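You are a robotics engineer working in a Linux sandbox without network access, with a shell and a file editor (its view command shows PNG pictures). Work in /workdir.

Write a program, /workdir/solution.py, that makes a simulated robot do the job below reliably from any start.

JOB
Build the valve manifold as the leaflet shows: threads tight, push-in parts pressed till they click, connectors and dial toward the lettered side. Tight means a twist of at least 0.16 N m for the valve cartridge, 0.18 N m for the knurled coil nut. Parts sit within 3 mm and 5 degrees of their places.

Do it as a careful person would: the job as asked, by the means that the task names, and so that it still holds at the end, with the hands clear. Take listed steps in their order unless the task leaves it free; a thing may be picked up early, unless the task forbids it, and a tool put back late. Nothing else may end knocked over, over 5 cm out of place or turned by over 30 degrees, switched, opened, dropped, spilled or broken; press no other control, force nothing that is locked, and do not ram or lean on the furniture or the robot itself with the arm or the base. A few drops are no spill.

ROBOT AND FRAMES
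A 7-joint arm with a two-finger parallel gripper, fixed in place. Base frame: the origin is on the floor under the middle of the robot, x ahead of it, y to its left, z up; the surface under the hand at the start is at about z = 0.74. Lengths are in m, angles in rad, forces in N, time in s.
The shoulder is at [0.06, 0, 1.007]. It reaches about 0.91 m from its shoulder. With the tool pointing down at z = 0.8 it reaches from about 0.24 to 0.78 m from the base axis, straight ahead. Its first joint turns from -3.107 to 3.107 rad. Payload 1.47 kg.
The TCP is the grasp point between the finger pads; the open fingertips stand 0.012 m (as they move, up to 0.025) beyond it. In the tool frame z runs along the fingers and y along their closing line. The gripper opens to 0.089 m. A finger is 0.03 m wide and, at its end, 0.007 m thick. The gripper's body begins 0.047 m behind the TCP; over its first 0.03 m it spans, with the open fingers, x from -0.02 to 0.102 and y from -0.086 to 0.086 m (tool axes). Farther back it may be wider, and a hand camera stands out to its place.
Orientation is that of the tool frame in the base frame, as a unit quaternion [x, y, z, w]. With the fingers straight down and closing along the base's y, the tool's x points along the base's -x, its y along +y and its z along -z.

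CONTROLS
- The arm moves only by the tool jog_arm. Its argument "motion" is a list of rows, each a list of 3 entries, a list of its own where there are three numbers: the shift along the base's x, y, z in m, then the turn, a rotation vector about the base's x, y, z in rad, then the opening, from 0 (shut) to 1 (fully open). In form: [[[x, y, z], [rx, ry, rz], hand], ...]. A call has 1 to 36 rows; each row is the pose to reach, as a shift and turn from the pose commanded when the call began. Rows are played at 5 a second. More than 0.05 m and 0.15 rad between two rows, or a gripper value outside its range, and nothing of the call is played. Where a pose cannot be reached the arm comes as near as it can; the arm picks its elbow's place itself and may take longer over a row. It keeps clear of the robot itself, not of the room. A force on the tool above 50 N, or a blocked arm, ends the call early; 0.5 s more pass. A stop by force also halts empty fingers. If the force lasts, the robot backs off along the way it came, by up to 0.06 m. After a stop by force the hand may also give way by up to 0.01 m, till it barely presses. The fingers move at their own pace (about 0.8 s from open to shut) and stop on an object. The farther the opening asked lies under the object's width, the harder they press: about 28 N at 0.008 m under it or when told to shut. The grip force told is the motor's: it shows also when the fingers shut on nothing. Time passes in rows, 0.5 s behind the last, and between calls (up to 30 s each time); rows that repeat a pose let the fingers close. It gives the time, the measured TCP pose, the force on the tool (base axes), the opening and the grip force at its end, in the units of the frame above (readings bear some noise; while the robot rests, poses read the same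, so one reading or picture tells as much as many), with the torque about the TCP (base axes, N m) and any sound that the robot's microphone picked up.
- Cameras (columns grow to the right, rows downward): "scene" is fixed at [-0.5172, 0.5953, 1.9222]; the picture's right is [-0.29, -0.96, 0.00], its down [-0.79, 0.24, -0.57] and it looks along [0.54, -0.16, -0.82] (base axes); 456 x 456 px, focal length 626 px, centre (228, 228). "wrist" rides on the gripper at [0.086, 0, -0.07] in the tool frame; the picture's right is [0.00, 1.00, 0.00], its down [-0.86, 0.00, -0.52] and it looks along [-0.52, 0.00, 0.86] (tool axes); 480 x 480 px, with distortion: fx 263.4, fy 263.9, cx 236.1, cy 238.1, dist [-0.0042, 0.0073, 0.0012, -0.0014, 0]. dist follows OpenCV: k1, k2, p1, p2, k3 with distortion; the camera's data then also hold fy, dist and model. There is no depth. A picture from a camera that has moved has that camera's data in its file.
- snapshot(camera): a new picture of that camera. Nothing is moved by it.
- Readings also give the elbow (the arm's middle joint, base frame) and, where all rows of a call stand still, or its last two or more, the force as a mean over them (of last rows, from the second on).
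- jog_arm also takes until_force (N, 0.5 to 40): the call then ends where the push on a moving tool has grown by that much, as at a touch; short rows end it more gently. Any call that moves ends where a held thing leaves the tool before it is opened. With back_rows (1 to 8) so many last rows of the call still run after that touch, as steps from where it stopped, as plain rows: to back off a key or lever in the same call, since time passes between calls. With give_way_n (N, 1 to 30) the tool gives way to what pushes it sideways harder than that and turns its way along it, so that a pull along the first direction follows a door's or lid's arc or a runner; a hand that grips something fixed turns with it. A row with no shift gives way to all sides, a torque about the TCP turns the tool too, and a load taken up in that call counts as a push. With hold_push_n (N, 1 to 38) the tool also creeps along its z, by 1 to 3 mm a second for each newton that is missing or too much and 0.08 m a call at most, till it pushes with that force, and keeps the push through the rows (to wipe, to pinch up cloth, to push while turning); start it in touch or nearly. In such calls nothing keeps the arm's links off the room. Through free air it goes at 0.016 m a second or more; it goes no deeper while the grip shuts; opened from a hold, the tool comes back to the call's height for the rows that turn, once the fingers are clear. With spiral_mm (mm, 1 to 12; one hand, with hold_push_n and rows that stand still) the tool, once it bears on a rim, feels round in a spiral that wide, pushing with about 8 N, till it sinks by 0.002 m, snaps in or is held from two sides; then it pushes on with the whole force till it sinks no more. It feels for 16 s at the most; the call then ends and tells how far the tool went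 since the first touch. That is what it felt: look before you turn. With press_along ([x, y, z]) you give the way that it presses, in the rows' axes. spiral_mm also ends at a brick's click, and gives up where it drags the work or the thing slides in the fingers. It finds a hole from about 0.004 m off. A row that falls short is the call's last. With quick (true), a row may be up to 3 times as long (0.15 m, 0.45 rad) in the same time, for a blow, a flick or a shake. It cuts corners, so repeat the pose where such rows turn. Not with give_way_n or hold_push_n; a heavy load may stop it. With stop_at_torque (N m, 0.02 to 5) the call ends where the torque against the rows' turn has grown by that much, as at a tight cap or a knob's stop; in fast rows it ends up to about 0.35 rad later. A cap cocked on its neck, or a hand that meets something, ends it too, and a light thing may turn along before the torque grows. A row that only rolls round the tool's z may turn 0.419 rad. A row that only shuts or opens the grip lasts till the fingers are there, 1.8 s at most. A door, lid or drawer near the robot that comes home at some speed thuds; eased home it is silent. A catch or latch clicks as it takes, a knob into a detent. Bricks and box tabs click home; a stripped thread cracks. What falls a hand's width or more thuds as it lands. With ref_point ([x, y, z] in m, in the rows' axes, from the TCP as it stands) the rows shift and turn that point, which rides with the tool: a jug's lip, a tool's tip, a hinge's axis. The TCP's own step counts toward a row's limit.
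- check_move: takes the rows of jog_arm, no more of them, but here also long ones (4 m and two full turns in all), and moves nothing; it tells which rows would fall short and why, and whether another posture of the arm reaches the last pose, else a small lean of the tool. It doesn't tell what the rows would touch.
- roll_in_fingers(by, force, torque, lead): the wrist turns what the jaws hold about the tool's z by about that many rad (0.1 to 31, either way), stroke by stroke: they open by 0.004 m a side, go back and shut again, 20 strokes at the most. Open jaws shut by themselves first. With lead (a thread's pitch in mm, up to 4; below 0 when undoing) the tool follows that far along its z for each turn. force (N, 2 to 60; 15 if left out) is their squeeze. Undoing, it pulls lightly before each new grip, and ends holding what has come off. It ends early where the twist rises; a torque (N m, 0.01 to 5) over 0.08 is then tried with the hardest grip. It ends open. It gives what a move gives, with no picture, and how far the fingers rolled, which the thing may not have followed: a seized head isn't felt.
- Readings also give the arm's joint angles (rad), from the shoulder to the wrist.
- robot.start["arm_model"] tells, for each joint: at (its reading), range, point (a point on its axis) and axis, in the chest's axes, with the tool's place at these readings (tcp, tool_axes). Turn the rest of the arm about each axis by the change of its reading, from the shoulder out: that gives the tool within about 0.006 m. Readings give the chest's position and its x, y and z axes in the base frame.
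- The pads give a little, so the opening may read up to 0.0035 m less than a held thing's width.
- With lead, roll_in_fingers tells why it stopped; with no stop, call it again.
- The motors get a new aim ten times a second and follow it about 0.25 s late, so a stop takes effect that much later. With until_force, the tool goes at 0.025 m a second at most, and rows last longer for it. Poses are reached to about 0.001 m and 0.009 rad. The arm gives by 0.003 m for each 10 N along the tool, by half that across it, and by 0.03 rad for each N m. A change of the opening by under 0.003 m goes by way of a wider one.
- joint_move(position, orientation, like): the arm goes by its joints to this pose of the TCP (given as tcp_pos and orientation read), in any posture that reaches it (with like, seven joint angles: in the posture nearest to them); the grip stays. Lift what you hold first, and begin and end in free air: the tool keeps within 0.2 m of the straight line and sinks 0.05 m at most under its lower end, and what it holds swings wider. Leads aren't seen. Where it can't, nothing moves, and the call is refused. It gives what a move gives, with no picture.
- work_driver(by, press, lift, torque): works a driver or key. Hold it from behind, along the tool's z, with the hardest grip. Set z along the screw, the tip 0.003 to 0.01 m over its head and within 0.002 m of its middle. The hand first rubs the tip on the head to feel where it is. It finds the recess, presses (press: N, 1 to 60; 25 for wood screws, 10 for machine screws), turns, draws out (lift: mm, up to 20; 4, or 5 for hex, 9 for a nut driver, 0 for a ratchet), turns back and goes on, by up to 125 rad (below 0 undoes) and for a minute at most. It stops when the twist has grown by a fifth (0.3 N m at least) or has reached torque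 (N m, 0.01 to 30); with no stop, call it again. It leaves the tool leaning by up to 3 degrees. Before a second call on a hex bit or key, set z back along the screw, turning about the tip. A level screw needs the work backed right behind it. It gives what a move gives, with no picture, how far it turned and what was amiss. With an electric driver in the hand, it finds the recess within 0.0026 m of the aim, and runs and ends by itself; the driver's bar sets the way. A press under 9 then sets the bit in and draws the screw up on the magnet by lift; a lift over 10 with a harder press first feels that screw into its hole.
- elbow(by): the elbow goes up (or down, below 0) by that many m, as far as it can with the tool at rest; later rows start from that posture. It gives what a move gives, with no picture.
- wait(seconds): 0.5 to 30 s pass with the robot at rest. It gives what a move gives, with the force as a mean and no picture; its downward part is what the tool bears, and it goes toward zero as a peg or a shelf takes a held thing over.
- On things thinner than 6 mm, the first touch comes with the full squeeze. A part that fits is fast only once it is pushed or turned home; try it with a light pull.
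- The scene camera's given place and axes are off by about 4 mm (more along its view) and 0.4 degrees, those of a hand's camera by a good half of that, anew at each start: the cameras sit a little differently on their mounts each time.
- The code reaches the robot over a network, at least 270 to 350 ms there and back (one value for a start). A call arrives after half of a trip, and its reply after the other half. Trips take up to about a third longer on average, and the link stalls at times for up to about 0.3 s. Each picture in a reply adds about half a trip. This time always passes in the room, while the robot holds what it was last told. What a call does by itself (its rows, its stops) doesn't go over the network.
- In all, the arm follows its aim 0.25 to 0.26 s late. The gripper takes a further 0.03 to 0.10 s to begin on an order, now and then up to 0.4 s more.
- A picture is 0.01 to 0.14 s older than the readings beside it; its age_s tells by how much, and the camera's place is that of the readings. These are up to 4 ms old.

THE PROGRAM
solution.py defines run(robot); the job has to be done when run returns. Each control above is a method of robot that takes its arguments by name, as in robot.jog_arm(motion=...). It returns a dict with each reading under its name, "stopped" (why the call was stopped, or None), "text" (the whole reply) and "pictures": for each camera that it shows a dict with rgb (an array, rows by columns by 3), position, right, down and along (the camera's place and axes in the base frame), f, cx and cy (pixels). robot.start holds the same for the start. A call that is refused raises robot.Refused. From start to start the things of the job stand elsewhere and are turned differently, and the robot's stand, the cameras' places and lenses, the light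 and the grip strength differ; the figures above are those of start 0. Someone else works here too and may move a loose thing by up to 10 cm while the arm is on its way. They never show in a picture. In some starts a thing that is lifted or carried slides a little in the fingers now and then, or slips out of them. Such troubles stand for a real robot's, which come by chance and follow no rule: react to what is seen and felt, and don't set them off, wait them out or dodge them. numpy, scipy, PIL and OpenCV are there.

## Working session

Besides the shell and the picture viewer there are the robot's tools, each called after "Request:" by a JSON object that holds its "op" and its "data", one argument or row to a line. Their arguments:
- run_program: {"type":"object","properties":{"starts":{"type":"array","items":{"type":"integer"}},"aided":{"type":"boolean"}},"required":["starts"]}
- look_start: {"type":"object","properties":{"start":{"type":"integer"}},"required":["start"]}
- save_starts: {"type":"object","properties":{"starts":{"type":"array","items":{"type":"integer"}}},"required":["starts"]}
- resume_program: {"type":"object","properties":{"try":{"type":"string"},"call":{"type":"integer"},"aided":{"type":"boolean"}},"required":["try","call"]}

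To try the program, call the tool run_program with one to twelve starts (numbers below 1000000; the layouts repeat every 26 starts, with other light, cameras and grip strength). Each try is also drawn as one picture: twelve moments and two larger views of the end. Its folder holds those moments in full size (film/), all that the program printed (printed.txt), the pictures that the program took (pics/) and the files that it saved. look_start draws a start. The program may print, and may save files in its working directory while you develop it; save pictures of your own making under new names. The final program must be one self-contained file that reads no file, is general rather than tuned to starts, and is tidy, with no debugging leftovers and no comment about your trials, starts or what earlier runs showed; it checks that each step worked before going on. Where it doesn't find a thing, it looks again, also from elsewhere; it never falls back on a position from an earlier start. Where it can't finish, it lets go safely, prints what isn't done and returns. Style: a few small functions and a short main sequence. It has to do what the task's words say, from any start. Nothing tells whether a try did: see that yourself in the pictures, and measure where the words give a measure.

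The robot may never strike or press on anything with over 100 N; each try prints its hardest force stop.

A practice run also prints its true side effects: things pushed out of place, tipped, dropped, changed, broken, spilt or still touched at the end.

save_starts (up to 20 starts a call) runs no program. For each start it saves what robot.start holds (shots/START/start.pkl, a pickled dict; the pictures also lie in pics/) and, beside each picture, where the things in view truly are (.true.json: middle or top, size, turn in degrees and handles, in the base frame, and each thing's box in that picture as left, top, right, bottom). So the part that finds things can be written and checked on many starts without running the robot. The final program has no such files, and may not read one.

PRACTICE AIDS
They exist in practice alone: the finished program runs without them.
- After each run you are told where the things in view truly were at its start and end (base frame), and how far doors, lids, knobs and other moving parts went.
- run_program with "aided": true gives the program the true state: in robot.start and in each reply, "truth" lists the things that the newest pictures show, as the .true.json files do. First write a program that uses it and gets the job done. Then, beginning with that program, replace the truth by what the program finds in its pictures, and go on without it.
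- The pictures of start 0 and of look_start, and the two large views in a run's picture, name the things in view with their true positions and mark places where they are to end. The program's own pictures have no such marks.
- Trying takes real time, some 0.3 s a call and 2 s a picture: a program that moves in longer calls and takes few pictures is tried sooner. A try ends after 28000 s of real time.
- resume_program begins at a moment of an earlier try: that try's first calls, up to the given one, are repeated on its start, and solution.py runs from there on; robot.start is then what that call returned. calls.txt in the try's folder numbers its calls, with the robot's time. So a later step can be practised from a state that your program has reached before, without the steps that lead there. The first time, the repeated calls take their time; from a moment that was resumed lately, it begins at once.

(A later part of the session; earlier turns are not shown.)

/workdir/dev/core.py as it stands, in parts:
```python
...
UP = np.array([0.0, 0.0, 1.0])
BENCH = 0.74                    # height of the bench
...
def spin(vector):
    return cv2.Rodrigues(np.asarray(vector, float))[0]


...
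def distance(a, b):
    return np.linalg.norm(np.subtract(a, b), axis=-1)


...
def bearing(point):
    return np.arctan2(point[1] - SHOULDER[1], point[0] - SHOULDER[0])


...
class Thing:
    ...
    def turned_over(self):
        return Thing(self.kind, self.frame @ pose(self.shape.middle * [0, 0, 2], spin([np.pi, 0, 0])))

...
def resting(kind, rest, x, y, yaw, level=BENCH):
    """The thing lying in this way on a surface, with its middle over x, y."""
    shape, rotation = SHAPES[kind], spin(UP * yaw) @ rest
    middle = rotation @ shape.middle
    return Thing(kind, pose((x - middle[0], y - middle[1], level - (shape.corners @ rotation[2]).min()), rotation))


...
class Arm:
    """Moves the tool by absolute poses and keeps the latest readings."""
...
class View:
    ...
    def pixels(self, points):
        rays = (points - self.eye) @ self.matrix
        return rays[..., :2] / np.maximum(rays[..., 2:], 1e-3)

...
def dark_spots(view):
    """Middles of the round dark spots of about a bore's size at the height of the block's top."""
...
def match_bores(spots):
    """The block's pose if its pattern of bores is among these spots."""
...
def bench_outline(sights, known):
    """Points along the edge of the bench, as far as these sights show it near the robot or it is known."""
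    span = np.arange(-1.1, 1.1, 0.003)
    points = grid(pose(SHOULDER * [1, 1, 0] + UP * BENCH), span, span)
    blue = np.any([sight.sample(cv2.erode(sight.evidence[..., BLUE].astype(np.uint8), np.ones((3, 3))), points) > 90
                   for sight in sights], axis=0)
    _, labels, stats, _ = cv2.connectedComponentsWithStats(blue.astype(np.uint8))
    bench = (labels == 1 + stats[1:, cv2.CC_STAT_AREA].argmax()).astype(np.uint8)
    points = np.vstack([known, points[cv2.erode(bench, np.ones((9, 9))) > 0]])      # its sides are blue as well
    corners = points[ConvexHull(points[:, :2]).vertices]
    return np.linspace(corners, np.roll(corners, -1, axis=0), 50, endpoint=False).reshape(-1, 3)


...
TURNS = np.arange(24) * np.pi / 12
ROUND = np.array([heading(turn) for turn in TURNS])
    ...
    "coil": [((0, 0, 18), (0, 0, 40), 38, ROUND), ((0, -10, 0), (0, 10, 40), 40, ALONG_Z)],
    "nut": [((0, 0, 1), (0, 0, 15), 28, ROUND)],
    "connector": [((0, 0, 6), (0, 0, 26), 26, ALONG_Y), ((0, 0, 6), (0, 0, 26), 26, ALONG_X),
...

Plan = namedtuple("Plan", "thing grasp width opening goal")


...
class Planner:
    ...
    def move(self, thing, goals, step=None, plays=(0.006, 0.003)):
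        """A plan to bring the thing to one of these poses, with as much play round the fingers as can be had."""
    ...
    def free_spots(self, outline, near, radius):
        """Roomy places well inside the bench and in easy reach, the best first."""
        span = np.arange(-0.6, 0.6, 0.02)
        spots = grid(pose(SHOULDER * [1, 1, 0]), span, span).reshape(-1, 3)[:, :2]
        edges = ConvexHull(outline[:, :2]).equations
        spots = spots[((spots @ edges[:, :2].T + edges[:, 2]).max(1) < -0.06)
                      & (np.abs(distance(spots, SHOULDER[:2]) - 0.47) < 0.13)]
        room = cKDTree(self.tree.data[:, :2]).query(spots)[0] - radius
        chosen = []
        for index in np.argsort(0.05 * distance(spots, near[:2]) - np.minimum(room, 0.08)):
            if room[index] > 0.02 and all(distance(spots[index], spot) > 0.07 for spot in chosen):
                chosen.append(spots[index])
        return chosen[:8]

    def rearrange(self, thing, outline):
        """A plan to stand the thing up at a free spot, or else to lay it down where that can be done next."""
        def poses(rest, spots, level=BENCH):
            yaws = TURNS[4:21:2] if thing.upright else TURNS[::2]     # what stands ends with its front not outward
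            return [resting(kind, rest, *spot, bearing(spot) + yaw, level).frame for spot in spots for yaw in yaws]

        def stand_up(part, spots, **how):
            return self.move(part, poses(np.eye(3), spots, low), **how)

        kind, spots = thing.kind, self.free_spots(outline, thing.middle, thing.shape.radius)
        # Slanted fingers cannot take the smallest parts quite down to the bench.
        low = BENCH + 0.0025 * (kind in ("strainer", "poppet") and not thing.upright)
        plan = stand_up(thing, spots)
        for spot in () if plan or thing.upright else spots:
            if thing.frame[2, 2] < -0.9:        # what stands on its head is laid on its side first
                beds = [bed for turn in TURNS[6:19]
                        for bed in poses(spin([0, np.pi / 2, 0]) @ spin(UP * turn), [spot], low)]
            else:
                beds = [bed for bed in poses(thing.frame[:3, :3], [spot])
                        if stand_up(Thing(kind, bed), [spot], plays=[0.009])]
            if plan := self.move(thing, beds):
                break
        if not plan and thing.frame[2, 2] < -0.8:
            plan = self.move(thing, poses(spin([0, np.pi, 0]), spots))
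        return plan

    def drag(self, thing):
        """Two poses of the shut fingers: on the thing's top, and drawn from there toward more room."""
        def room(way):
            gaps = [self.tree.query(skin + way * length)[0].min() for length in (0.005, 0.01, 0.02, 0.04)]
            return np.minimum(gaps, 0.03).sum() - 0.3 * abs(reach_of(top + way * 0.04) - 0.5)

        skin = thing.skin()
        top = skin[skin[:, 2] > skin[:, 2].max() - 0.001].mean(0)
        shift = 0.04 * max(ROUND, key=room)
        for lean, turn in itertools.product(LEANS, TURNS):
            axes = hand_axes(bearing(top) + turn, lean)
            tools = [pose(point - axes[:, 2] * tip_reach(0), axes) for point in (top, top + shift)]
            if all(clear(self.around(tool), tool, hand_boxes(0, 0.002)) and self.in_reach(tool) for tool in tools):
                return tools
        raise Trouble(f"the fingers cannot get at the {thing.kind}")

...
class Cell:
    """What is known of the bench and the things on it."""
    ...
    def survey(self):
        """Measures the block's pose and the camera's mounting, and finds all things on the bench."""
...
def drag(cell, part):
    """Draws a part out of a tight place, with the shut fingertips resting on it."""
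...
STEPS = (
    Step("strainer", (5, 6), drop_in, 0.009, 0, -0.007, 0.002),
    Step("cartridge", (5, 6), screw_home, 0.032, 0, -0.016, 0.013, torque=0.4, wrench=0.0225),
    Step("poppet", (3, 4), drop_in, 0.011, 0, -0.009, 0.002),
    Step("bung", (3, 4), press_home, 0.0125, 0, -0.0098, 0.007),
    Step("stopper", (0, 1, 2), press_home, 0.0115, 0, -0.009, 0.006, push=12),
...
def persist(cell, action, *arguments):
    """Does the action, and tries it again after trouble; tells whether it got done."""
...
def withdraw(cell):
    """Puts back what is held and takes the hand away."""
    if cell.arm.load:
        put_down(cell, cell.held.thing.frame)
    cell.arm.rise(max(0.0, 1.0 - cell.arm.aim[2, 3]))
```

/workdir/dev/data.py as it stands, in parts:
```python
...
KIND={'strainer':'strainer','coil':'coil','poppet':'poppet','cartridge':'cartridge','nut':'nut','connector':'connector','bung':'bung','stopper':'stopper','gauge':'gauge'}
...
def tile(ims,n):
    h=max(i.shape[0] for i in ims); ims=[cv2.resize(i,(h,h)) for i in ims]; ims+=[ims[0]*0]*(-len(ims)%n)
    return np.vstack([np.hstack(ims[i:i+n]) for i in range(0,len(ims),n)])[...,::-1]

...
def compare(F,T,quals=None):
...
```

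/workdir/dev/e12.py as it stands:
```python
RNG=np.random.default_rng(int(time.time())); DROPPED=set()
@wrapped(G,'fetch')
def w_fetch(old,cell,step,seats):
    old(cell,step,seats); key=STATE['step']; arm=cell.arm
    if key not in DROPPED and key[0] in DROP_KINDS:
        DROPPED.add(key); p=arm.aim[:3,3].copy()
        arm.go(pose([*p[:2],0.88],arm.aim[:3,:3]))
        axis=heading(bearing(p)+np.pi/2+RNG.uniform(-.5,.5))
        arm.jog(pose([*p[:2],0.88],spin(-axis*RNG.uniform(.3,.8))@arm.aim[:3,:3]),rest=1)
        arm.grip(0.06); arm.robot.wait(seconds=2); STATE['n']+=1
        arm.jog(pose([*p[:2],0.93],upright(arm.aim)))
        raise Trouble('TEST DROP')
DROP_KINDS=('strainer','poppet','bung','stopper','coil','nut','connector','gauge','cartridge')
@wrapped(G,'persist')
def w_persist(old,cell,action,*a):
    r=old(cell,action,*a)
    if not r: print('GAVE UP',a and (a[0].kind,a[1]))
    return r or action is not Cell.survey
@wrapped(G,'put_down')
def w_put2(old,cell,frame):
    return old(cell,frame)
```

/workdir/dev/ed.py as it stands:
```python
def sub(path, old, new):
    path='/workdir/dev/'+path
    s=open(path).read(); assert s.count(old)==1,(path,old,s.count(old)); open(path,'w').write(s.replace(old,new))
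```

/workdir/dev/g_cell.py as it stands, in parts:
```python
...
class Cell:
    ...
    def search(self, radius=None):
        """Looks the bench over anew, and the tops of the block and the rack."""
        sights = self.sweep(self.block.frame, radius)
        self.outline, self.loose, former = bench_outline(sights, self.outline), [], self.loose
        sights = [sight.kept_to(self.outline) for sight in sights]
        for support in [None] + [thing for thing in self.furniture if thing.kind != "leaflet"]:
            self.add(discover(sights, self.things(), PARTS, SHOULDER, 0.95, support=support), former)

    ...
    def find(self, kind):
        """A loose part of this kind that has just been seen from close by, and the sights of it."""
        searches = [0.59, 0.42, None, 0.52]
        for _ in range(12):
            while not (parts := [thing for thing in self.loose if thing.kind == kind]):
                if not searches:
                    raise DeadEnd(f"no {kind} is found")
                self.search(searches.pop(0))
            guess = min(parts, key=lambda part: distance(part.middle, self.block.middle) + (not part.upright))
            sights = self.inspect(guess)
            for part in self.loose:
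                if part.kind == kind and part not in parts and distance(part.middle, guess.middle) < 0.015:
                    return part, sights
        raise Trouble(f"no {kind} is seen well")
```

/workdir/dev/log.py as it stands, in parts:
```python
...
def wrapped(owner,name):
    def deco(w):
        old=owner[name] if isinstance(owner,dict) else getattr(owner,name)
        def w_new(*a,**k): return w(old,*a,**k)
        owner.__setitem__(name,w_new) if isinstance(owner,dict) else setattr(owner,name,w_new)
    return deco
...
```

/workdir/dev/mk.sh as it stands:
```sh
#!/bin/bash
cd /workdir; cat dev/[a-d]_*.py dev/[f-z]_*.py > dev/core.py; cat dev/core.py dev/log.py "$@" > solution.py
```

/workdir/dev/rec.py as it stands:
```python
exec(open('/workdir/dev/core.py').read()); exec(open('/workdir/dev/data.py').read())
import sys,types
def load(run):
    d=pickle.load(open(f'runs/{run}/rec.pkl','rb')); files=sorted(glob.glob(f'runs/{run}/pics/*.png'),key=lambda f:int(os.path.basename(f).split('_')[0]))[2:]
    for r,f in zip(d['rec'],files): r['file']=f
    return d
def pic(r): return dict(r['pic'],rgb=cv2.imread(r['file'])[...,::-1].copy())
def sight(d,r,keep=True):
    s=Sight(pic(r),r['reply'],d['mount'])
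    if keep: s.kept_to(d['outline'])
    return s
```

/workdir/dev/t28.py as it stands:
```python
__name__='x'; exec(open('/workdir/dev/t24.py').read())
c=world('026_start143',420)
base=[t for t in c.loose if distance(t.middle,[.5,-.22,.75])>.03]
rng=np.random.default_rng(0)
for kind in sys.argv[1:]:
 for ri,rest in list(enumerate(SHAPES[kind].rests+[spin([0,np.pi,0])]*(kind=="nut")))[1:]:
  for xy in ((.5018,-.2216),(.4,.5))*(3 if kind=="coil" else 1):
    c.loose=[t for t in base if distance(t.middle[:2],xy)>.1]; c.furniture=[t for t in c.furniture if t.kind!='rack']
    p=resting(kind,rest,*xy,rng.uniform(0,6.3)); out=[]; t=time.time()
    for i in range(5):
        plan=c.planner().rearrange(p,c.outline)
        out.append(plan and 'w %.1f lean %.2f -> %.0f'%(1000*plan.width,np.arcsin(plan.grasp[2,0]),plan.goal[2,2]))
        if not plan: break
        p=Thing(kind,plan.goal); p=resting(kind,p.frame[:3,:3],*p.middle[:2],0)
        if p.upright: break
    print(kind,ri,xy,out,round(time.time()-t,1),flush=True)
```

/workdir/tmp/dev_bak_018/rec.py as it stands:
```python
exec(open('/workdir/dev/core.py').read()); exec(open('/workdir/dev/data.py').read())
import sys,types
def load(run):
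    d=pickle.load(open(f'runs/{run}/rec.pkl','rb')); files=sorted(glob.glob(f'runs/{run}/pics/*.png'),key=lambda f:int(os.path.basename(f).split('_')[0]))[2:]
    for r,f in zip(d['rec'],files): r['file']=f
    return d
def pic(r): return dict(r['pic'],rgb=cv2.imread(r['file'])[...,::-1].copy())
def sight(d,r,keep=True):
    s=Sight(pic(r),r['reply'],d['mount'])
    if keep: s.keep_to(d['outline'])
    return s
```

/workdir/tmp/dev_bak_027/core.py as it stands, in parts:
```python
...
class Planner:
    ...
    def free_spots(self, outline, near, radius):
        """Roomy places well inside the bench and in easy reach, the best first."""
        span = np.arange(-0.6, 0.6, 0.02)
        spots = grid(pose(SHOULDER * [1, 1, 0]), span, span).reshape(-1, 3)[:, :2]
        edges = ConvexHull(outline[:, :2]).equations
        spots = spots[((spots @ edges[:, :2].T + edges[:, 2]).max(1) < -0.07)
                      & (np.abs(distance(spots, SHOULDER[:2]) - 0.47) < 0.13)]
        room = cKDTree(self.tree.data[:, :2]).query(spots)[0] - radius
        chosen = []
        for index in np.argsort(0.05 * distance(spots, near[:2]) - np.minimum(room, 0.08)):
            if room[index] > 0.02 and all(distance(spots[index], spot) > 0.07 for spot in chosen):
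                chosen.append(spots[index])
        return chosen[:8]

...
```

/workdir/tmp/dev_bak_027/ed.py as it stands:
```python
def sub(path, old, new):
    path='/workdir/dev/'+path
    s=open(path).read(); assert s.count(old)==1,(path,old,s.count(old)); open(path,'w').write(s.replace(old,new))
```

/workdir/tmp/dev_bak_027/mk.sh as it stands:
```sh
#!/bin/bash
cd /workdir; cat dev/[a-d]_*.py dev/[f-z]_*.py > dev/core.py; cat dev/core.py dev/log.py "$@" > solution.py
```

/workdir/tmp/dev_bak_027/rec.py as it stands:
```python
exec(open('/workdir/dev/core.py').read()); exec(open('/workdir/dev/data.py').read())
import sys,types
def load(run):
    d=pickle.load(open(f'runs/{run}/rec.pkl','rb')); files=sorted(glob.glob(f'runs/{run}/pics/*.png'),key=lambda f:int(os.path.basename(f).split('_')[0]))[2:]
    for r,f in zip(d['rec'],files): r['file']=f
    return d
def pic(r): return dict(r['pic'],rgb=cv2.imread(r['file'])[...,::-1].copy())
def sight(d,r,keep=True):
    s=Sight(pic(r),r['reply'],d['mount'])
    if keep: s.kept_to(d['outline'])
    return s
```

```bash
cd /workdir; python - <<'E'
exec(open('/workdir/dev/ed.py').read())
s=open('dev/f_plan.py').read()
a=s.index('    def rearrange('); b=s.index('    def drag(')
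s=s[:a]+'''    def rearrange(self, thing, outline):
        """A plan to stand the thing up at a free spot, or else to put it down so that this comes nearer."""
        def poses(rests, spots, level=BENCH):
            yaws = TURNS[4:21:2] if thing.upright else TURNS[::2]     # what stands ends with its front not outward
            return [resting(kind, rest, *spot, bearing(spot) + yaw, level).frame
                    for spot in spots for rest in rests for yaw in yaws]

        def turn_up(part, spots, **how):
            return self.move(part, poses(ON_SIDE if on_head else [np.eye(3)], spots, low), **how)

        kind, on_head = thing.kind, thing.frame[2, 2] < -0.8
        spots = self.free_spots(outline, thing.middle, thing.shape.radius)
        # Slanted fingers cannot take the smallest parts quite down to the bench.
        low = BENCH + 0.0025 * (kind in ("strainer", "poppet") and not thing.upright)
        plan = turn_up(thing, spots)
        for spot in () if plan or thing.upright else spots:
            beds = poses([ON_HEAD if on_head else thing.frame[:3, :3]], [spot])
            if plan := self.move(thing, [bed for bed in beds if turn_up(Thing(kind, bed), [spot], plays=[0.009])]):
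                break
        return plan

'''+s[b:]
s=s.replace("\nPlan = namedtuple(","ON_HEAD, ON_SIDE = spin([0, np.pi, 0]), [spin([0, np.pi / 2, 0]) @ spin(UP * turn) for turn in TURNS[6:19]]\n\nPlan = namedtuple(").replace("1.13)\n\nON_HEAD","1.13)\nON_HEAD")
s=s.replace('''    "nut": [((0, 0, 1), (0, 0, 15), 28, ROUND)],''','''    "nut": [((0, 0, 1), (0, 0, 15), 28, ROUND), ((0, 0, 0), (0, 0, 14), 28, ROUND)],''')
open('dev/f_plan.py','w').write(s)
E
dev/mk.sh; cp dev/core.py solution.py; (python dev/t28.py nut poppet bung stopper connector > tmp/o1 &) ; python dev/t28.py coil | head -12;  sleep 20; cat tmp/o1
```

```text
coil 1 (0.5018, -0.2216) ['w 38.0 lean 0.97 -> 0', 'w 38.0 lean 0.00 -> 0', 'w 38.0 lean -0.44 -> 1'] 2.9
coil 1 (0.4, 0.5) ['w 38.0 lean -0.44 -> 0', 'w 38.0 lean -0.44 -> 1'] 0.6
coil 1 (0.5018, -0.2216) ['w 38.0 lean -0.44 -> 0', 'w 38.0 lean 0.00 -> 0', 'w 38.0 lean -0.44 -> 1'] 3.2
coil 1 (0.4, 0.5) ['w 38.0 lean -0.44 -> 0', 'w 38.0 lean 0.00 -> 0', 'w 38.0 lean -0.44 -> 1'] 2.5
coil 1 (0.5018, -0.2216) ['w 38.0 lean -0.44 -> 0', 'w 38.0 lean -0.44 -> 1'] 1.0
coil 1 (0.4, 0.5) ['w 38.0 lean -0.44 -> 0', 'w 38.0 lean -0.44 -> 1'] 0.7
coil 2 (0.5018, -0.2216) ['w 38.0 lean 0.00 -> -1', 'w 38.0 lean -0.44 -> 0', 'w 38.0 lean 0.00 -> 0', 'w 38.0 lean -0.44 -> 1'] 9.2
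coil 2 (0.4, 0.5) ['w 38.0 lean 0.00 -> -1', 'w 38.0 lean -0.44 -> 0', 'w 38.0 lean 0.00 -> 0', 'w 38.0 lean -0.44 -> 1'] 7.9
coil 2 (0.5018, -0.2216) ['w 38.0 lean 0.00 -> -1', 'w 38.0 lean -0.44 -> 0', 'w 38.0 lean 0.00 -> 0', 'w 38.0 lean -0.44 -> 1'] 9.3
coil 2 (0.4, 0.5) ['w 38.0 lean 0.00 -> -1', 'w 38.0 lean -0.44 -> 0', 'w 38.0 lean 0.00 -> 0', 'w 38.0 lean -0.44 -> 1'] 7.9
coil 2 (0.5018, -0.2216) ['w 38.0 lean 0.00 -> -1', 'w 38.0 lean -0.44 -> 0', 'w 38.0 lean -0.44 -> 1'] 7.3
coil 2 (0.4, 0.5) ['w 38.0 lean 0.00 -> -1', 'w 38.0 lean -0.44 -> 0', 'w 38.0 lean 0.00 -> 0', 'w 38.0 lean -0.44 -> 1'] 7.9
nut 1 (0.5018, -0.2216) ['w 28.0 lean -0.44 -> 1'] 0.2
nut 1 (0.4, 0.5) ['w 28.0 lean 0.00 -> 0', 'w 28.0 lean -0.44 -> 1'] 2.2
nut 2 (0.5018, -0.2216) ['w 28.0 lean 1.13 -> 0', 'w 28.0 lean 0.00 -> 0', 'w 28.0 lean -0.44 -> 1'] 5.9
nut 2 (0.4, 0.5) ['w 28.0 lean 1.13 -> 0', 'w 28.0 lean 0.00 -> 0', 'w 28.0 lean -0.44 -> 1'] 5.0
poppet 1 (0.5018, -0.2216) ['w 13.6 lean 0.00 -> 0', 'w 13.6 lean 0.97 -> 1'] 2.6
poppet 1 (0.4, 0.5) ['w 13.6 lean 0.97 -> 1'] 0.3
poppet 2 (0.5018, -0.2216) ['w 13.6 lean -0.44 -> 0', 'w 13.6 lean 0.00 -> 0', 'w 13.6 lean 0.97 -> 1'] 4.1
poppet 2 (0.4, 0.5) ['w 13.6 lean -0.44 -> 0', 'w 13.6 lean 0.00 -> 0', 'w 13.6 lean 0.97 -> 1'] 3.4
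bung 1 (0.5018, -0.2216) ['w 20.8 lean -0.44 -> 1'] 0.2
bung 1 (0.4, 0.5) ['w 20.8 lean -0.44 -> 1'] 0.2
bung 2 (0.5018, -0.2216) ['w 15.5 lean -0.44 -> 0', 'w 20.8 lean 0.00 -> 0', 'w 20.8 lean -0.44 -> 1'] 4.0
bung 2 (0.4, 0.5) ['w 15.5 lean -0.44 -> 0', 'w 20.8 lean -0.44 -> 1'] 1.4
stopper 1 (0.5018, -0.2216) ['w 18.8 lean -0.44 -> 1'] 0.2
stopper 1 (0.4, 0.5) ['w 18.8 lean 0.00 -> 0', 'w 18.8 lean -0.44 -> 1'] 2.1
stopper 2 (0.5018, -0.2216) ['w 12.5 lean -0.44 -> 0', 'w 18.8 lean -0.44 -> 1'] 2.3
stopper 2 (0.4, 0.5) ['w 12.5 lean -0.44 -> 0', 'w 18.8 lean 0.00 -> 0', 'w 18.8 lean -0.44 -> 1'] 3.6
connector 1 (0.5018, -0.2216) ['w 26.0 lean -0.44 -> 1'] 0.2
connector 1 (0.4, 0.5) ['w 26.0 lean -0.44 -> 1'] 0.2
connector 2 (0.5018, -0.2216) ['w 26.0 lean 1.05 -> 1'] 0.3
connector 2 (0.4, 0.5) ['w 26.0 lean -0.44 -> 1'] 0.2
connector 3 (0.5018, -0.2216) ['w 26.0 lean -0.44 -> 0', 'w 26.0 lean 0.00 -> 0', 'w 26.0 lean -0.44 -> 1'] 4.0
connector 3 (0.4, 0.5) ['w 26.0 lean -0.44 -> 0', 'w 26.0 lean 0.00 -> 0', 'w 26.0 lean -0.44 -> 1'] 3.6Traceback (most recent call last):
  File "/workdir/dev/t28.py", line 16, in <module>
    print(kind,ri,xy,out,round(time.time()-t,1),flush=True)
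    ~~~~~^^^^^^^^^^^^^^^^^^^^^^^^^^^^^^^^^^^^^^^^^^^^^^^^^^
BrokenPipeError: [Errno 32] Broken pipe
Exception ignored on flushing sys.stdout:
BrokenPipeError: [Errno 32] Broken pipe
```

```bash
cd /workdir; cat > dev/t34.py <<'E'
exec(open('/workdir/dev/rec.py').read())
from multiprocessing import Pool
def one(run):
    d=load(run); rs=[r for r in d['rec'] if r['step'] is None and r['camera']=='wrist' and 'find_block' not in r['who']][:10]
    if len(rs)<10 or not rs[0]['truth']: return run+' skipped'
    sights=[sight(d,r,False) for r in rs]; block=match_bores(dark_spots(sights[1]))
    cell=Cell(None); cell.find_block=lambda:block; it=iter(sights); cell.look_at_block=lambda *a:next(it); cell.sweep=lambda *a:list(it)
    cell.survey(); T=[]
    for r in rs:
        for t in r['truth']:
            if t['name'].split()[-1] in KIND and all(distance(t['centre'],u['centre'])>.005 for u in T): T.append(t)
    e=ConvexHull(cell.outline[:,:2]).equations
    return run+' '+compare(cell.loose,T)+' edge %.3f'%min(-(e[:,:2]@t['centre'][:2]+e[:,2]).max() for t in T)+' '+' '.join(t.kind for t in cell.furniture)
if __name__=='__main__':
    runs=sorted(os.path.basename(os.path.dirname(f)) for a in sys.argv[1:] for f in glob.glob(f'runs/{a}*/rec.pkl'))
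    with Pool(2) as P:
        for m in P.imap(one,runs): print(m[:260],flush=True)
E
OMP_NUM_THREADS=1 timeout 570 python dev/t34.py 017 020 023 026 027
```

```text
017_start104 n=18/16 err 1.0 max 1.9 yaw coil -4; yaw connector 5; EXTRA gauge [0.305 0.605 0.773] up=True; EXTRA stopper [0.247 0.619 0.752] up=True edge 0.009 block rack leaflet
017_start106 n=18/16 err 1.0 max 2.5 off coil 2.5; EXTRA gauge [0.551 0.432 0.773] up=True; EXTRA stopper [0.363 0.504 0.752] up=True edge 0.017 block leaflet rack
017_start107 n=18/16 err 0.7 max 2.6 off coil 2.6; EXTRA gauge [0.369 0.459 0.773] up=True; EXTRA stopper [0.538 0.377 0.749] up=False edge 0.009 block rack leaflet
017_start109 n=18/18 err 0.7 max 1.7  edge 0.028 block leaflet rack
017_start110 n=17/16 err 0.8 max 1.3 MISS poppet [0.113, 0.339, 0.751]; EXTRA gauge [-0.015  0.698  0.773] up=True; EXTRA stopper [0.339 0.534 0.752] up=True edge -0.005 block leaflet rack
017_start112 n=18/17 err 0.7 max 1.8 EXTRA gauge [0.108 0.491 0.773] up=True edge 0.017 block leaflet rack
020_start105 n=18/16 err 0.9 max 2.3 yaw coil 6; off coil 2.3; EXTRA gauge [0.309 0.638 0.773] up=True; EXTRA stopper [0.06  0.554 0.752] up=True edge 0.022 block rack leaflet
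020_start109 n=18/18 err 0.7 max 1.4 yaw coil 4; yaw cartridge -14 edge 0.028 block leaflet rack
020_start110 n=17/16 err 0.8 max 1.2 MISS poppet [0.113, 0.339, 0.751]; EXTRA gauge [-0.013  0.699  0.773] up=True; EXTRA stopper [0.339 0.534 0.752] up=True edge -0.006 block leaflet rack
020_start112 n=18/17 err 0.7 max 2.1 off coil 2.1; EXTRA gauge [0.108 0.491 0.773] up=True edge 0.017 block leaflet rack
020_start120 n=18/16 err 0.8 max 1.6 EXTRA stopper [0.299 0.427 0.752] up=True; EXTRA gauge [0.33  0.36  0.773] up=True edge 0.029 block rack leaflet
020_start128 n=18/16 err 1.3 max 3.3 off coil 2.5; off coil 3.3; EXTRA gauge [0.185 0.644 0.75 ] up=False; EXTRA stopper [0.23  0.525 0.752] up=True edge 0.025 block leaflet rack
023_start130 n=18/16 err 1.5 max 2.2 off strainer 2.2; off coil 2.2; off nut 2.1; yaw connector 5; EXTRA gauge [0.305 0.605 0.773] up=True; EXTRA stopper [0.248 0.619 0.752] up=True edge 0.008 block rack leaflet
023_start131 n=18/16 err 1.2 max 3.5 off coil 2.5; yaw coil 8; off coil 3.5; EXTRA gauge [0.309 0.639 0.773] up=True; EXTRA stopper [0.061 0.554 0.752] up=True edge 0.022 block rack leaflet
023_start132 n=18/16 err 1.1 max 2.7 off coil 2.7; off nut 2.1; EXTRA gauge [0.551 0.432 0.773] up=True; EXTRA stopper [0.363 0.504 0.752] up=True edge 0.017 block leaflet rack
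023_start133 n=18/16 err 0.9 max 1.8 EXTRA gauge [0.37  0.46  0.773] up=True; EXTRA stopper [0.538 0.378 0.749] up=False edge 0.009 block rack leaflet
023_start135 n=18/16 err 0.8 max 2.3 off coil 2.3; EXTRA gauge [0.431 0.401 0.773] up=True; EXTRA stopper [0.453 0.073 0.752] up=True edge 0.028 block leaflet rack
023_start146 n=18/16 err 0.9 max 3.4 off coil 3.4; EXTRA stopper [0.299 0.426 0.752] up=True; EXTRA gauge [0.329 0.36  0.773] up=True edge 0.029 block rack leaflet
026_start140 n=18/16 err 1.2 max 2.3 off coil 2.3; off coil 2.1; EXTRA gauge [0.467 0.445 0.773] up=True; EXTRA stopper [0.258 0.348 0.752] up=True edge 0.041 block leaflet rack
026_start141 n=17/16 err 1.2 max 2.2 off strainer 2.2; MISS strainer [0.252, 0.186, 0.749]; off coil 2.0; EXTRA gauge [0.177 0.335 0.773] up=True; EXTRA stopper [0.091 0.396 0.752] up=True edge -0.014 block rack leaflet
026_start142 n=18/16 err 1.0 max 2.8 yaw coil 6; off coil 2.8; off cartridge 2.0; EXTRA gauge [0.271 0.511 0.773] up=True; EXTRA stopper [0.337 0.539 0.752] up=True edge 0.033 block rack leaflet
026_start143 n=18/16 err 0.7 max 2.3 off coil 2.3; EXTRA gauge [0.461 0.56  0.773] up=True; EXTRA stopper [0.414 0.505 0.752] up=True edge 0.023 block rack leaflet
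026_start144 n=18/16 err 1.3 max 3.4 off coil 3.3; yaw coil 7; off coil 3.4; EXTRA gauge [0.388 0.516 0.773] up=True; EXTRA stopper [0.226 0.739 0.752] up=True edge 0.041 block leaflet rack
026_start145 n=18/16 err 0.9 max 2.0 EXTRA gauge [0.352 0.469 0.75 ] up=False; EXTRA stopper [0.402 0.484 0.749] up=False edge 0.030 block rack leaflet
027_start147 n=18/16 err 1.0 max 2.0 off coil 2.0; yaw cartridge -11; EXTRA gauge [0.258 0.395 0.773] up=True; EXTRA stopper [0.274 0.646 0.752] up=True edge 0.013 block rack leaflet
027_start148 n=18/16 err 0.8 max 1.9 EXTRA gauge [0.55  0.532 0.773] up=True; EXTRA stopper [0.362 0.461 0.752] up=True edge 0.027 block rack leaflet
027_start149 n=18/17 err 0.5 max 1.1 yaw connector -86; EXTRA gauge [0.38  0.565 0.773] up=True edge 0.004 block rack leaflet
027_start150 n=18/16 err 1.1 max 2.0 EXTRA gauge [0.681 0.274 0.773] up=True; EXTRA stopper [0.668 0.39  0.752] up=True edge 0.018 block rack leaflet
```

```bash
cd /workdir; cat > dev/t35.py <<'E'
exec(open('/workdir/dev/rec.py').read())
ims=[]
for run in sys.argv[1:]:
    d=load(run); rs=[r for r in d['rec'] if r['step'] is None and r['camera']=='wrist' and 'find_block' not in r['who']][:10]
    S=[sight(d,r,False) for r in rs[3:]]; o=bench_outline(S,np.zeros((0,3)))
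    for k in (1,3,5):
        s=S[k]; im=np.clip(s.rgb*1.4,0,255).astype(np.uint8)
        for u,v in s.pixels(o): 
            if abs(u)<1e4 and abs(v)<1e4: cv2.circle(im,(int(u),int(v)),1,(255,0,255),-1)
        ims.append(im)
cv2.imwrite('tmp/a.png',tile(ims,3))
E
python dev/t35.py 026_start141 020_start110
```

```text
(no output)
```

View /workdir/tmp/a.png

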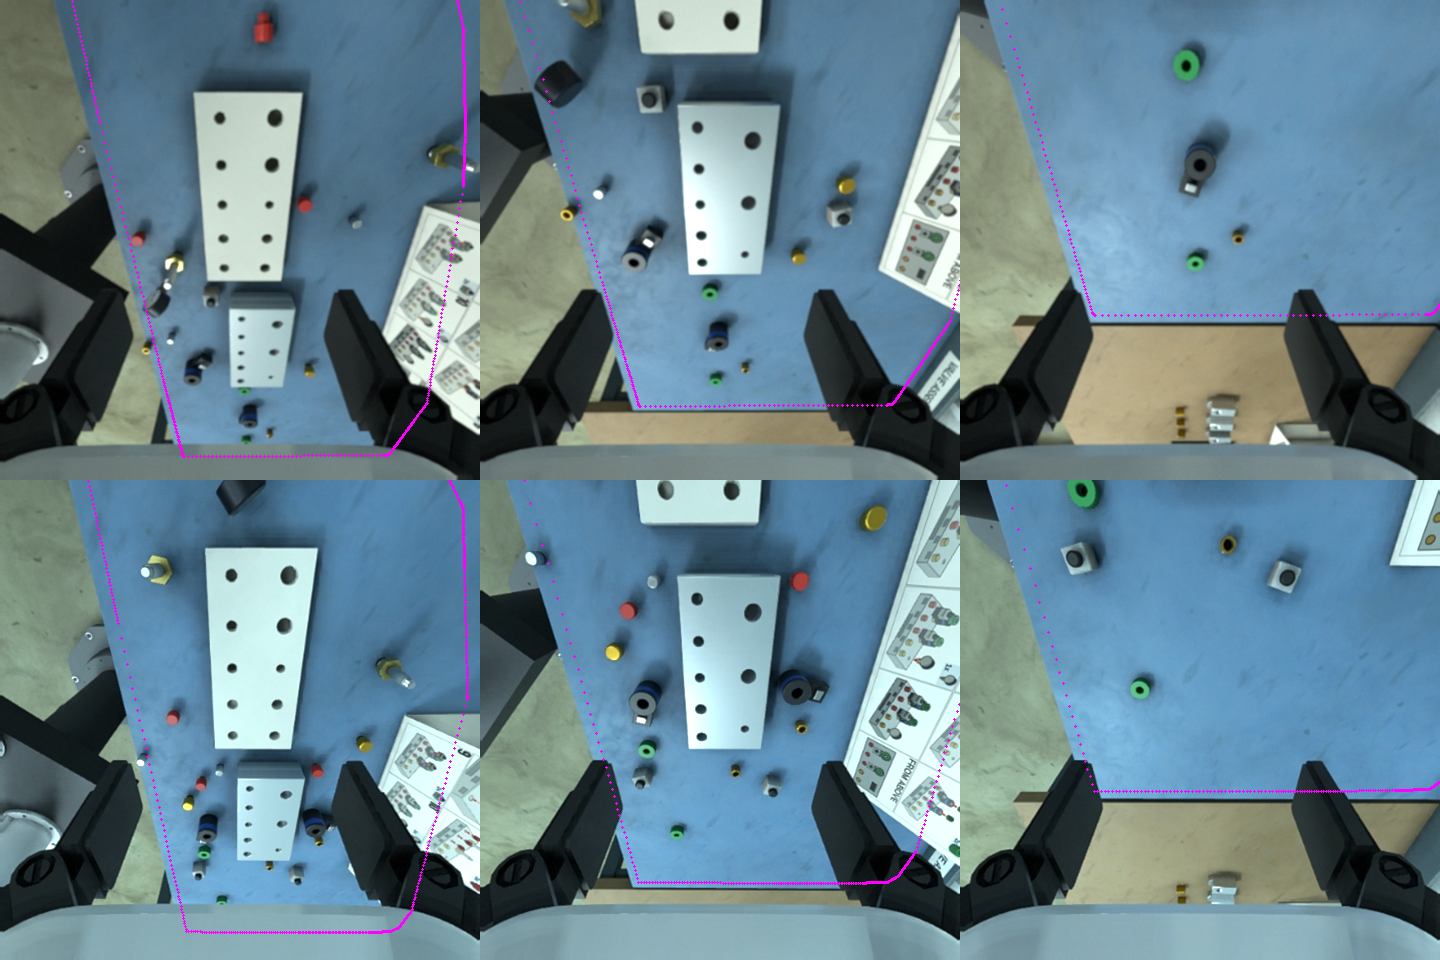

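```bash
cd /workdir; python - <<'E'
exec(open('/workdir/dev/ed.py').read())
sub('d_sight.py','''    bench = (labels == 1 + stats[1:, cv2.CC_STAT_AREA].argmax()).astype(np.uint8)
    points = np.vstack([known, points[cv2.erode(bench, np.ones((9, 9))) > 0]])      # its sides are blue as well
''','''    bench = (labels == 1 + stats[1:, cv2.CC_STAT_AREA].argmax()).astype(np.uint8)
    if len(known):      # later looks come from beyond the edge too, and see the bench's blue sides
        bench = cv2.erode(bench, np.ones((15, 15)))
    points = np.vstack([known, points[bench > 0]])
''')
sub('f_plan.py',"max(1) < -0.06)","max(1) < -0.07)")
E
dev/mk.sh; cp dev/core.py solution.py; grep -E "strainer" runs/026_start141/log.txt | cut -c1-200 | head -12; cat runs/026_start141/printed.txt | cut -c1-200 | head -8; grep -h "survey differs" runs/0{17,18,20,23,26,27}*/printed.txt; OMP_NUM_THREADS=1 timeout 570 python dev/t34.py 026_start141 020_start110 027_start149; cat dev/e11.py; ls shots | tr '\n' ' '
```

```text
     strainer(0.7116 0.1172 0.749 yaw 2 tilt 0) true [0.71, 0.117, 0.749] yaw 155.0 tilt 0 err 1.6 0.2
     strainer(0.2526 0.1856 0.749 yaw 160 tilt 0) true [0.252, 0.186, 0.749] yaw 29.0 tilt 0 err 0.6 -0.4
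FIT strainer 5
INSPECT strainer(0.2526 0.1856 0.749 yaw 160 tilt 0) 2 -> strainer(0.2526 0.1856 0.749 yaw 76 tilt 0) true [0.252, 0.186, 0.749] yaw 29.0 tilt 0 err 0.6 -0.4
PICK strainer(0.2526 0.1856 0.749 yaw 76 tilt 0) width 0.016399999999999998 play 0.006 lean -0.20 to strainer(0.2800 0.3200 0.749 yaw 115 tilt 0)
PUT strainer(0.2800 0.3200 0.749 yaw 115 tilt 0)
INSPECT strainer(0.2800 0.3200 0.749 yaw 115 tilt 0) 2 -> strainer(0.2809 0.3205 0.749 yaw 98 tilt 0) true [0.28, 0.321, 0.749] yaw 61.0 tilt 0 err 0.9 -0.5
PICK strainer(0.2809 0.3205 0.749 yaw 98 tilt 0) width 0.016399999999999998 play 0.006 lean 0.00 to strainer(0.3576 0.4388 0.784 yaw 105 tilt 0)
DONE strainer 5 cpu 6.5
FIT strainer 6
INSPECT strainer(0.7116 0.1172 0.749 yaw 2 tilt 0) 2 -> strainer(0.7104 0.1179 0.749 yaw 12 tilt 0) true [0.71, 0.117, 0.749] yaw 155.0 tilt 0 err 0.4 0.9
PICK strainer(0.7104 0.1179 0.749 yaw 12 tilt 0) width 0.016399999999999998 play 0.006 lean 0.00 to strainer(0.4113 0.3851 0.784 yaw 45 tilt 0)
put down strainer(0.2526 0.1856 0.749 yaw 76 tilt 0) 38
put down cartridge(0.2903 0.7709 0.778 yaw 143 tilt 0) 157
poppet 4 # 247 Trouble: the part is no longer where it was.
put down stopper(0.0405 0.6946 0.749 yaw 119 tilt 90) 455
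put down stopper(-0.0445 0.5805 0.749 yaw -20 tilt 90) 478
put down connector(0.2481 0.3865 0.757 yaw 138 tilt 0) 685
The manifold is built.
clock 1859.8 calls 793 MB 255 cpu 126
survey differs ['poppet'] lack []
survey differs ['connector'] lack []
survey differs ['poppet'] lack []
020_start110 n=18/16 err 0.9 max 2.0 off poppet 2.0; EXTRA gauge [-0.013  0.699  0.773] up=True; EXTRA stopper [0.339 0.534 0.752] up=True edge 0.011 block leaflet rack
026_start141 n=18/16 err 1.1 max 2.2 off strainer 2.2; off coil 2.0; EXTRA gauge [0.178 0.336 0.773] up=True; EXTRA stopper [0.092 0.396 0.752] up=True edge 0.003 block rack leaflet
027_start149 n=18/17 err 0.5 max 1.2 yaw connector -86; EXTRA gauge [0.38  0.565 0.773] up=True edge 0.016 block rack leaflet
def run(robot):
    cell=Cell(Arm(robot)); S={s.kind:s for s in STEPS}
    persist(cell,Cell.survey)
    for k,b in (('bung',3),('stopper',0),('gauge',7),('bung',4),('cartridge',5),('coil',5),('nut',5),('connector',5)):
        try: fit(cell,S[k],b)
        except Trouble as e:
            print('trouble',e)
            if 'slipped' in str(e) or 'come with' in str(e) or 'no longer' in str(e): recover(cell); persist(cell,fit,S[k],b)
            else: break
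    withdraw(cell)
0 1 10 11 12 13 14 15 16 17 18 19 2 20 21 22 23 24 25 26 27 28 29 3 30 31 32 33 34 35 36 37 38 39 4 5 6 7 8 9 
```

```bash
cd /workdir; python - <<'E'
exec(open('/workdir/dev/ed.py').read())
sub('g_cell.py',"searches = [0.59, 0.42, None, 0.52]","searches = [0.59, 0.44, 0.3, None]")
E
cat > dev/e13.py <<'E'
DROP_KINDS=('strainer','coil')
def run(robot):
    cell=Cell(Arm(robot)); S={s.kind:s for s in STEPS}
    persist(cell,Cell.survey); cell.search(0.3)
    for k,b in (('strainer',5),('cartridge',5),('coil',5),('nut',5)):
        if k=='nut': cell.loose=[t.turned_over() if t.kind=='nut' else t for t in cell.loose]
        persist(cell,fit,S[k],b)
    withdraw(cell)
wrapped(G,'run')(lambda old,robot:(old(robot),pickle.dump(dict(rec=REC,mount=STATE['cell'].mount,outline=STATE['cell'].outline,model=robot.start['arm_model']),open('rec.pkl','wb'))))
E
dev/mk.sh dev/e12.py dev/e13.py
```

```text
(no output)
```

Request:
{"op": "run_program", "data": {
  "starts": [151,152,153,155],
  "aided": true
}}

```text
start 151: the program ran to its end; ended at 2382 s after 864 calls; force stops 0; side effects: none; picture: runs/028_start151/film.png
truly, at the start (base frame, m): gauze strainer middle [0.604, 0.114, 0.749], turned 165.0 degrees; solenoid coil middle [0.549, 0.161, 0.76], turned -56.0 degrees; solenoid coil middle [0.584, 0.25, 0.76], turned -162.0 degrees; steel poppet middle [0.418, 0.517, 0.751], turned -60.0 degrees; steel poppet middle [0.261, 0.237, 0.751], turned -162.0 degrees; valve cartridge middle [0.259, 0.777, 0.778], turned -124.0 degrees; knurled coil nut middle [0.497, 0.278, 0.747], turned -122.0 degrees; coil connector middle [0.438, 0.217, 0.757], turned -9.0 degrees; valve cartridge middle [0.026, 0.768, 0.778], turned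 177.0 degrees; knurled coil nut middle [0.592, 0.405, 0.747], turned -50.0 degrees; coil connector middle [0.366, 0.211, 0.757], turned -38.0 degrees; brass bung middle [0.175, 0.353, 0.752], turned -175.0 degrees; brass bung middle [0.102, 0.47, 0.752], turned -131.0 degrees; red dust stopper middle [0.276, 0.564, 0.751], turned -163.0 degrees; red dust stopper middle [0.345, 0.624, 0.751], turned 70.0 degrees; red dust stopper middle [0.178, 0.635, 0.751], turned -8.0 degrees
truly, at the end (base frame, m): 
strainer 5 # 59 Trouble: TEST DROP.
put cartridge 1>1 121; coil 5 # 184 Trouble: TEST DROP.
put nut -1>-1 248; put nut -1>0 276; put nut -0>-0 301; put nut -1>-1 323; put nut -1>0 346; put nut -0>-0 377; nut 5 # 383 Trouble: no nut can be taken.
put nut -0>1 423; nut 5 # 458 Trouble: the thread of the nut does not take.
put nut -1>-1 458; put nut -0>1 505; nut 5 # 562 Trouble: the thread of the nut does not take.
put nut -1>-1 562; put nut -1>0 609; put nut -0>-0 632; put nut 0>0 662; put nut 0>1 684; nut 5 # 719 Trouble: the thread of the nut does not take.
put nut -1>-1 719; put nut -1>0 766; put nut -0>-0 790; put nut -0>1 812;

start 152: the program ran to its end; ended at 1792 s after 577 calls; force stops 0; side effects: none; picture: runs/028_start152/film.png
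truly, at the start (base frame, m): gauze strainer middle [0.43, 0.07, 0.749], turned 62.0 degrees; solenoid coil middle [0.581, 0.171, 0.76], turned -79.0 degrees; gauze strainer middle [0.374, 0.177, 0.749], turned 157.0 degrees; solenoid coil middle [0.553, 0.428, 0.76], turned 122.0 degrees; steel poppet middle [0.366, 0.596, 0.751], turned 66.0 degrees; steel poppet middle [0.479, 0.39, 0.751], turned -134.0 degrees; valve cartridge middle [0.391, 0.538, 0.778], turned -9.0 degrees; knurled coil nut middle [0.531, 0.086, 0.747], turned 113.0 degrees; coil connector middle [0.642, 0.354, 0.757], turned -92.0 degrees; valve cartridge middle [0.317, 0.588, 0.778], turned -138.0 degrees; knurled coil nut middle [0.715, 0.38, 0.747], turned 79.0 degrees; coil connector middle [0.332, 0.228, 0.757], turned 34.0 degrees; brass bung middle [0.023, 0.728, 0.752], turned 52.0 degrees; brass bung middle [0.47, 0.455, 0.752], turned -138.0 degrees; red dust stopper middle [0.038, 0.543, 0.751], turned -118.0 degrees; red dust stopper middle [0.136, 0.315, 0.751], turned -122.0 degrees
truly, at the end (base frame, m): solenoid coil middle [0.312, 0.464, 0.814], turned -45.0 degrees; gauze strainer middle [0.319, 0.304, 0.748], turned -9.0 degrees; solenoid coil middle [0.594, 0.386, 0.757], turned 12.0 degrees; steel poppet middle [0.366, 0.596, 0.751], turned 66.0 degrees; steel poppet middle [0.479, 0.39, 0.751], turned -134.0 degrees; valve cartridge middle [0.322, 0.474, 0.804], turned 174.0 degrees; knurled coil nut middle [0.541, 0.073, 0.754], turned 99.0 degrees; valve cartridge middle [0.317, 0.588, 0.778], turned -138.0 degrees; knurled coil nut middle [0.322, 0.474, 0.842], turned 35.0 degrees; coil connector middle [0.332, 0.228, 0.757], turned 34.0 degrees; brass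 bung middle [0.023, 0.728, 0.752], turned 52.0 degrees; brass bung middle [0.47, 0.455, 0.752], turned -138.0 degrees; red dust stopper middle [0.038, 0.543, 0.751], turned -118.0 degrees; red dust stopper middle [0.136, 0.315, 0.751], turned -122.0 degrees; red dust stopper middle [0.268, 0.648, 0.751], turned -55.0 degrees; small pressure gauge middle [0.057, 0.496, 0.773], turned -171.0 degrees
strainer 5 # 59 Trouble: TEST DROP.
coil 5 # 165 Trouble: TEST DROP.
put nut -1>0 232; put nut -1>-1 262; put nut -1>-1 285; put nut -1>0 308; put nut -0>-0 332; put nut 0>1 354; nut 5 # 361 Trouble: no nut can be taken.
nut 5 # 434 Trouble: the thread of the nut does not take.
put nut -1>-1 434; put nut -1>0 481; put nut -0>-0 505; put nut 0>1 527;

start 153: the program ran to its end; ended at 1109 s after 444 calls; force stops 0; side effects: none; picture: runs/028_start153/film.png
truly, at the start (base frame, m): gauze strainer middle [0.586, 0.104, 0.749], turned -86.0 degrees; solenoid coil middle [0.735, 0.274, 0.76], turned 132.0 degrees; gauze strainer middle [0.406, 0.214, 0.749], turned -165.0 degrees; solenoid coil middle [0.516, 0.16, 0.76], turned -40.0 degrees; steel poppet middle [0.022, 0.579, 0.751], turned -45.0 degrees; steel poppet middle [0.363, 0.275, 0.751], turned -128.0 degrees; valve cartridge middle [0.479, 0.507, 0.778], turned 103.0 degrees; knurled coil nut middle [0.767, 0.119, 0.747], turned 116.0 degrees; coil connector middle [0.579, 0.314, 0.757], turned 8.0 degrees; valve cartridge middle [0.11, 0.49, 0.778], turned 88.0 degrees; knurled coil nut middle [0.443, 0.245, 0.747], turned -10.0 degrees; coil connector middle [0.35, 0.228, 0.757], turned 3.0 degrees; brass bung middle [0.068, 0.583, 0.752], turned 38.0 degrees; brass bung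 middle [0.317, 0.286, 0.752], turned -40.0 degrees; red dust stopper middle [0.15, 0.736, 0.751], turned 2.0 degrees; red dust stopper middle [0.023, 0.676, 0.751], turned -57.0 degrees
truly, at the end (base frame, m): solenoid coil middle [0.735, 0.274, 0.76], turned 132.0 degrees; gauze strainer middle [0.445, 0.27, 0.748], turned -149.0 degrees; solenoid coil middle [0.382, 0.464, 0.814], turned -45.0 degrees; steel poppet middle [0.022, 0.579, 0.751], turned -45.0 degrees; steel poppet middle [0.363, 0.275, 0.751], turned -128.0 degrees; valve cartridge middle [0.393, 0.475, 0.804], turned 74.0 degrees; knurled coil nut middle [0.767, 0.119, 0.747], turned 116.0 degrees; coil connector middle [0.579, 0.314, 0.757], turned 8.0 degrees; valve cartridge middle [0.11, 0.49, 0.778], turned 88.0 degrees; knurled coil nut middle [0.393, 0.475, 0.842], turned -167.0 degrees; coil connector middle [0.35, 0.228, 0.757], turned 3.0 degrees; brass bung middle [0.068, 0.583, 0.752], turned 38.0 degrees; brass bung middle [0.317, 0.286, 0.752], turned -40.0 degrees; red dust stopper middle [0.15, 0.736, 0.751], turned 2.0 degrees; red dust stopper middle [0.023, 0.676, 0.751], turned -57.0 degrees; red dust stopper middle [0.164, 0.431, 0.751], turned -123.0 degrees
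survey differs ['poppet'] lack ['gauge']
strainer 5 # 59 Trouble: TEST DROP.
coil 5 # 159 Trouble: TEST DROP.
put nut -1>0 223; put nut -0>-0 246; put nut -0>1 268; nut 5 # 302 Trouble: the thread of the nut does not take.
put nut -1>-1 302; put nut -1>0 350; put nut -0>-0 375; put nut -0>1 397;

start 155: the program ran to its end; ended at 1851 s after 597 calls; force stops 0; side effects: none; picture: runs/028_start155/film.png
truly, at the start (base frame, m): gauze strainer middle [0.267, 0.348, 0.749], turned 24.0 degrees; solenoid coil middle [0.664, 0.274, 0.76], turned -87.0 degrees; gauze strainer middle [0.657, 0.075, 0.749], turned -43.0 degrees; solenoid coil middle [0.552, 0.107, 0.76], turned 105.0 degrees; steel poppet middle [0.233, 0.72, 0.751], turned -154.0 degrees; steel poppet middle [0.134, 0.53, 0.751], turned 22.0 degrees; valve cartridge middle [0.036, 0.607, 0.778], turned 43.0 degrees; knurled coil nut middle [0.567, 0.217, 0.747], turned 137.0 degrees; coil connector middle [0.777, 0.084, 0.757], turned -130.0 degrees; valve cartridge middle [0.14, 0.426, 0.778], turned 52.0 degrees; knurled coil nut middle [0.386, 0.226, 0.747], turned 4.0 degrees; coil connector middle [0.428, 0.266, 0.757], turned 124.0 degrees; brass bung middle [0.385, 0.634, 0.752], turned 7.0 degrees; brass bung middle [0.294, 0.605, 0.752], turned -175.0 degrees; red dust stopper middle [0.074, 0.54, 0.751], turned 147.0 degrees; red dust stopper middle [0.241, 0.387, 0.751], turned 57.0 degrees
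truly, at the end (base frame, m): gauze strainer middle [0.424, 0.294, 0.748], turned -55.0 degrees; solenoid coil middle [0.382, 0.464, 0.814], turned -45.0 degrees; solenoid coil middle [0.68, 0.137, 0.757], turned 22.0 degrees; steel poppet middle [0.233, 0.72, 0.751], turned -154.0 degrees; steel poppet middle [0.134, 0.53, 0.751], turned 22.0 degrees; valve cartridge middle [0.036, 0.607, 0.778], turned 43.0 degrees; knurled coil nut middle [0.392, 0.475, 0.842], turned 165.0 degrees; coil connector middle [0.777, 0.084, 0.757], turned -130.0 degrees; valve cartridge middle [0.392, 0.475, 0.804], turned 30.0 degrees; knurled coil nut middle [0.581, 0.038, 0.754], turned 95.0 degrees; coil connector middle [0.428, 0.266, 0.757], turned 124.0 degrees; brass bung middle [0.385, 0.634, 0.752], turned 7.0 degrees; brass bung middle [0.294, 0.605, 0.752], turned -175.0 degrees; red dust stopper middle [0.074, 0.54, 0.751], turned 147.0 degrees; red dust stopper middle [0.241, 0.387, 0.751], turned 57.0 degrees; red dust stopper middle [0.133, 0.765, 0.751], turned -176.0 degrees
strainer 5 # 60 Trouble: TEST DROP.
coil 5 # 155 Trouble: TEST DROP.
put nut -1>0 237; put nut -1>-1 261; put nut -1>-1 283; put nut -1>-1 305; put nut -1>0 329; put nut -0>-0 355; nut 5 # 361 Trouble: no nut can be taken.
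put nut -0>1 401; nut 5 # 458 Trouble: the thread of the nut does not take.
put nut -1>-1 458; put nut -1>0 505; put nut -0>-0 528; put nut -0>1 550;
```

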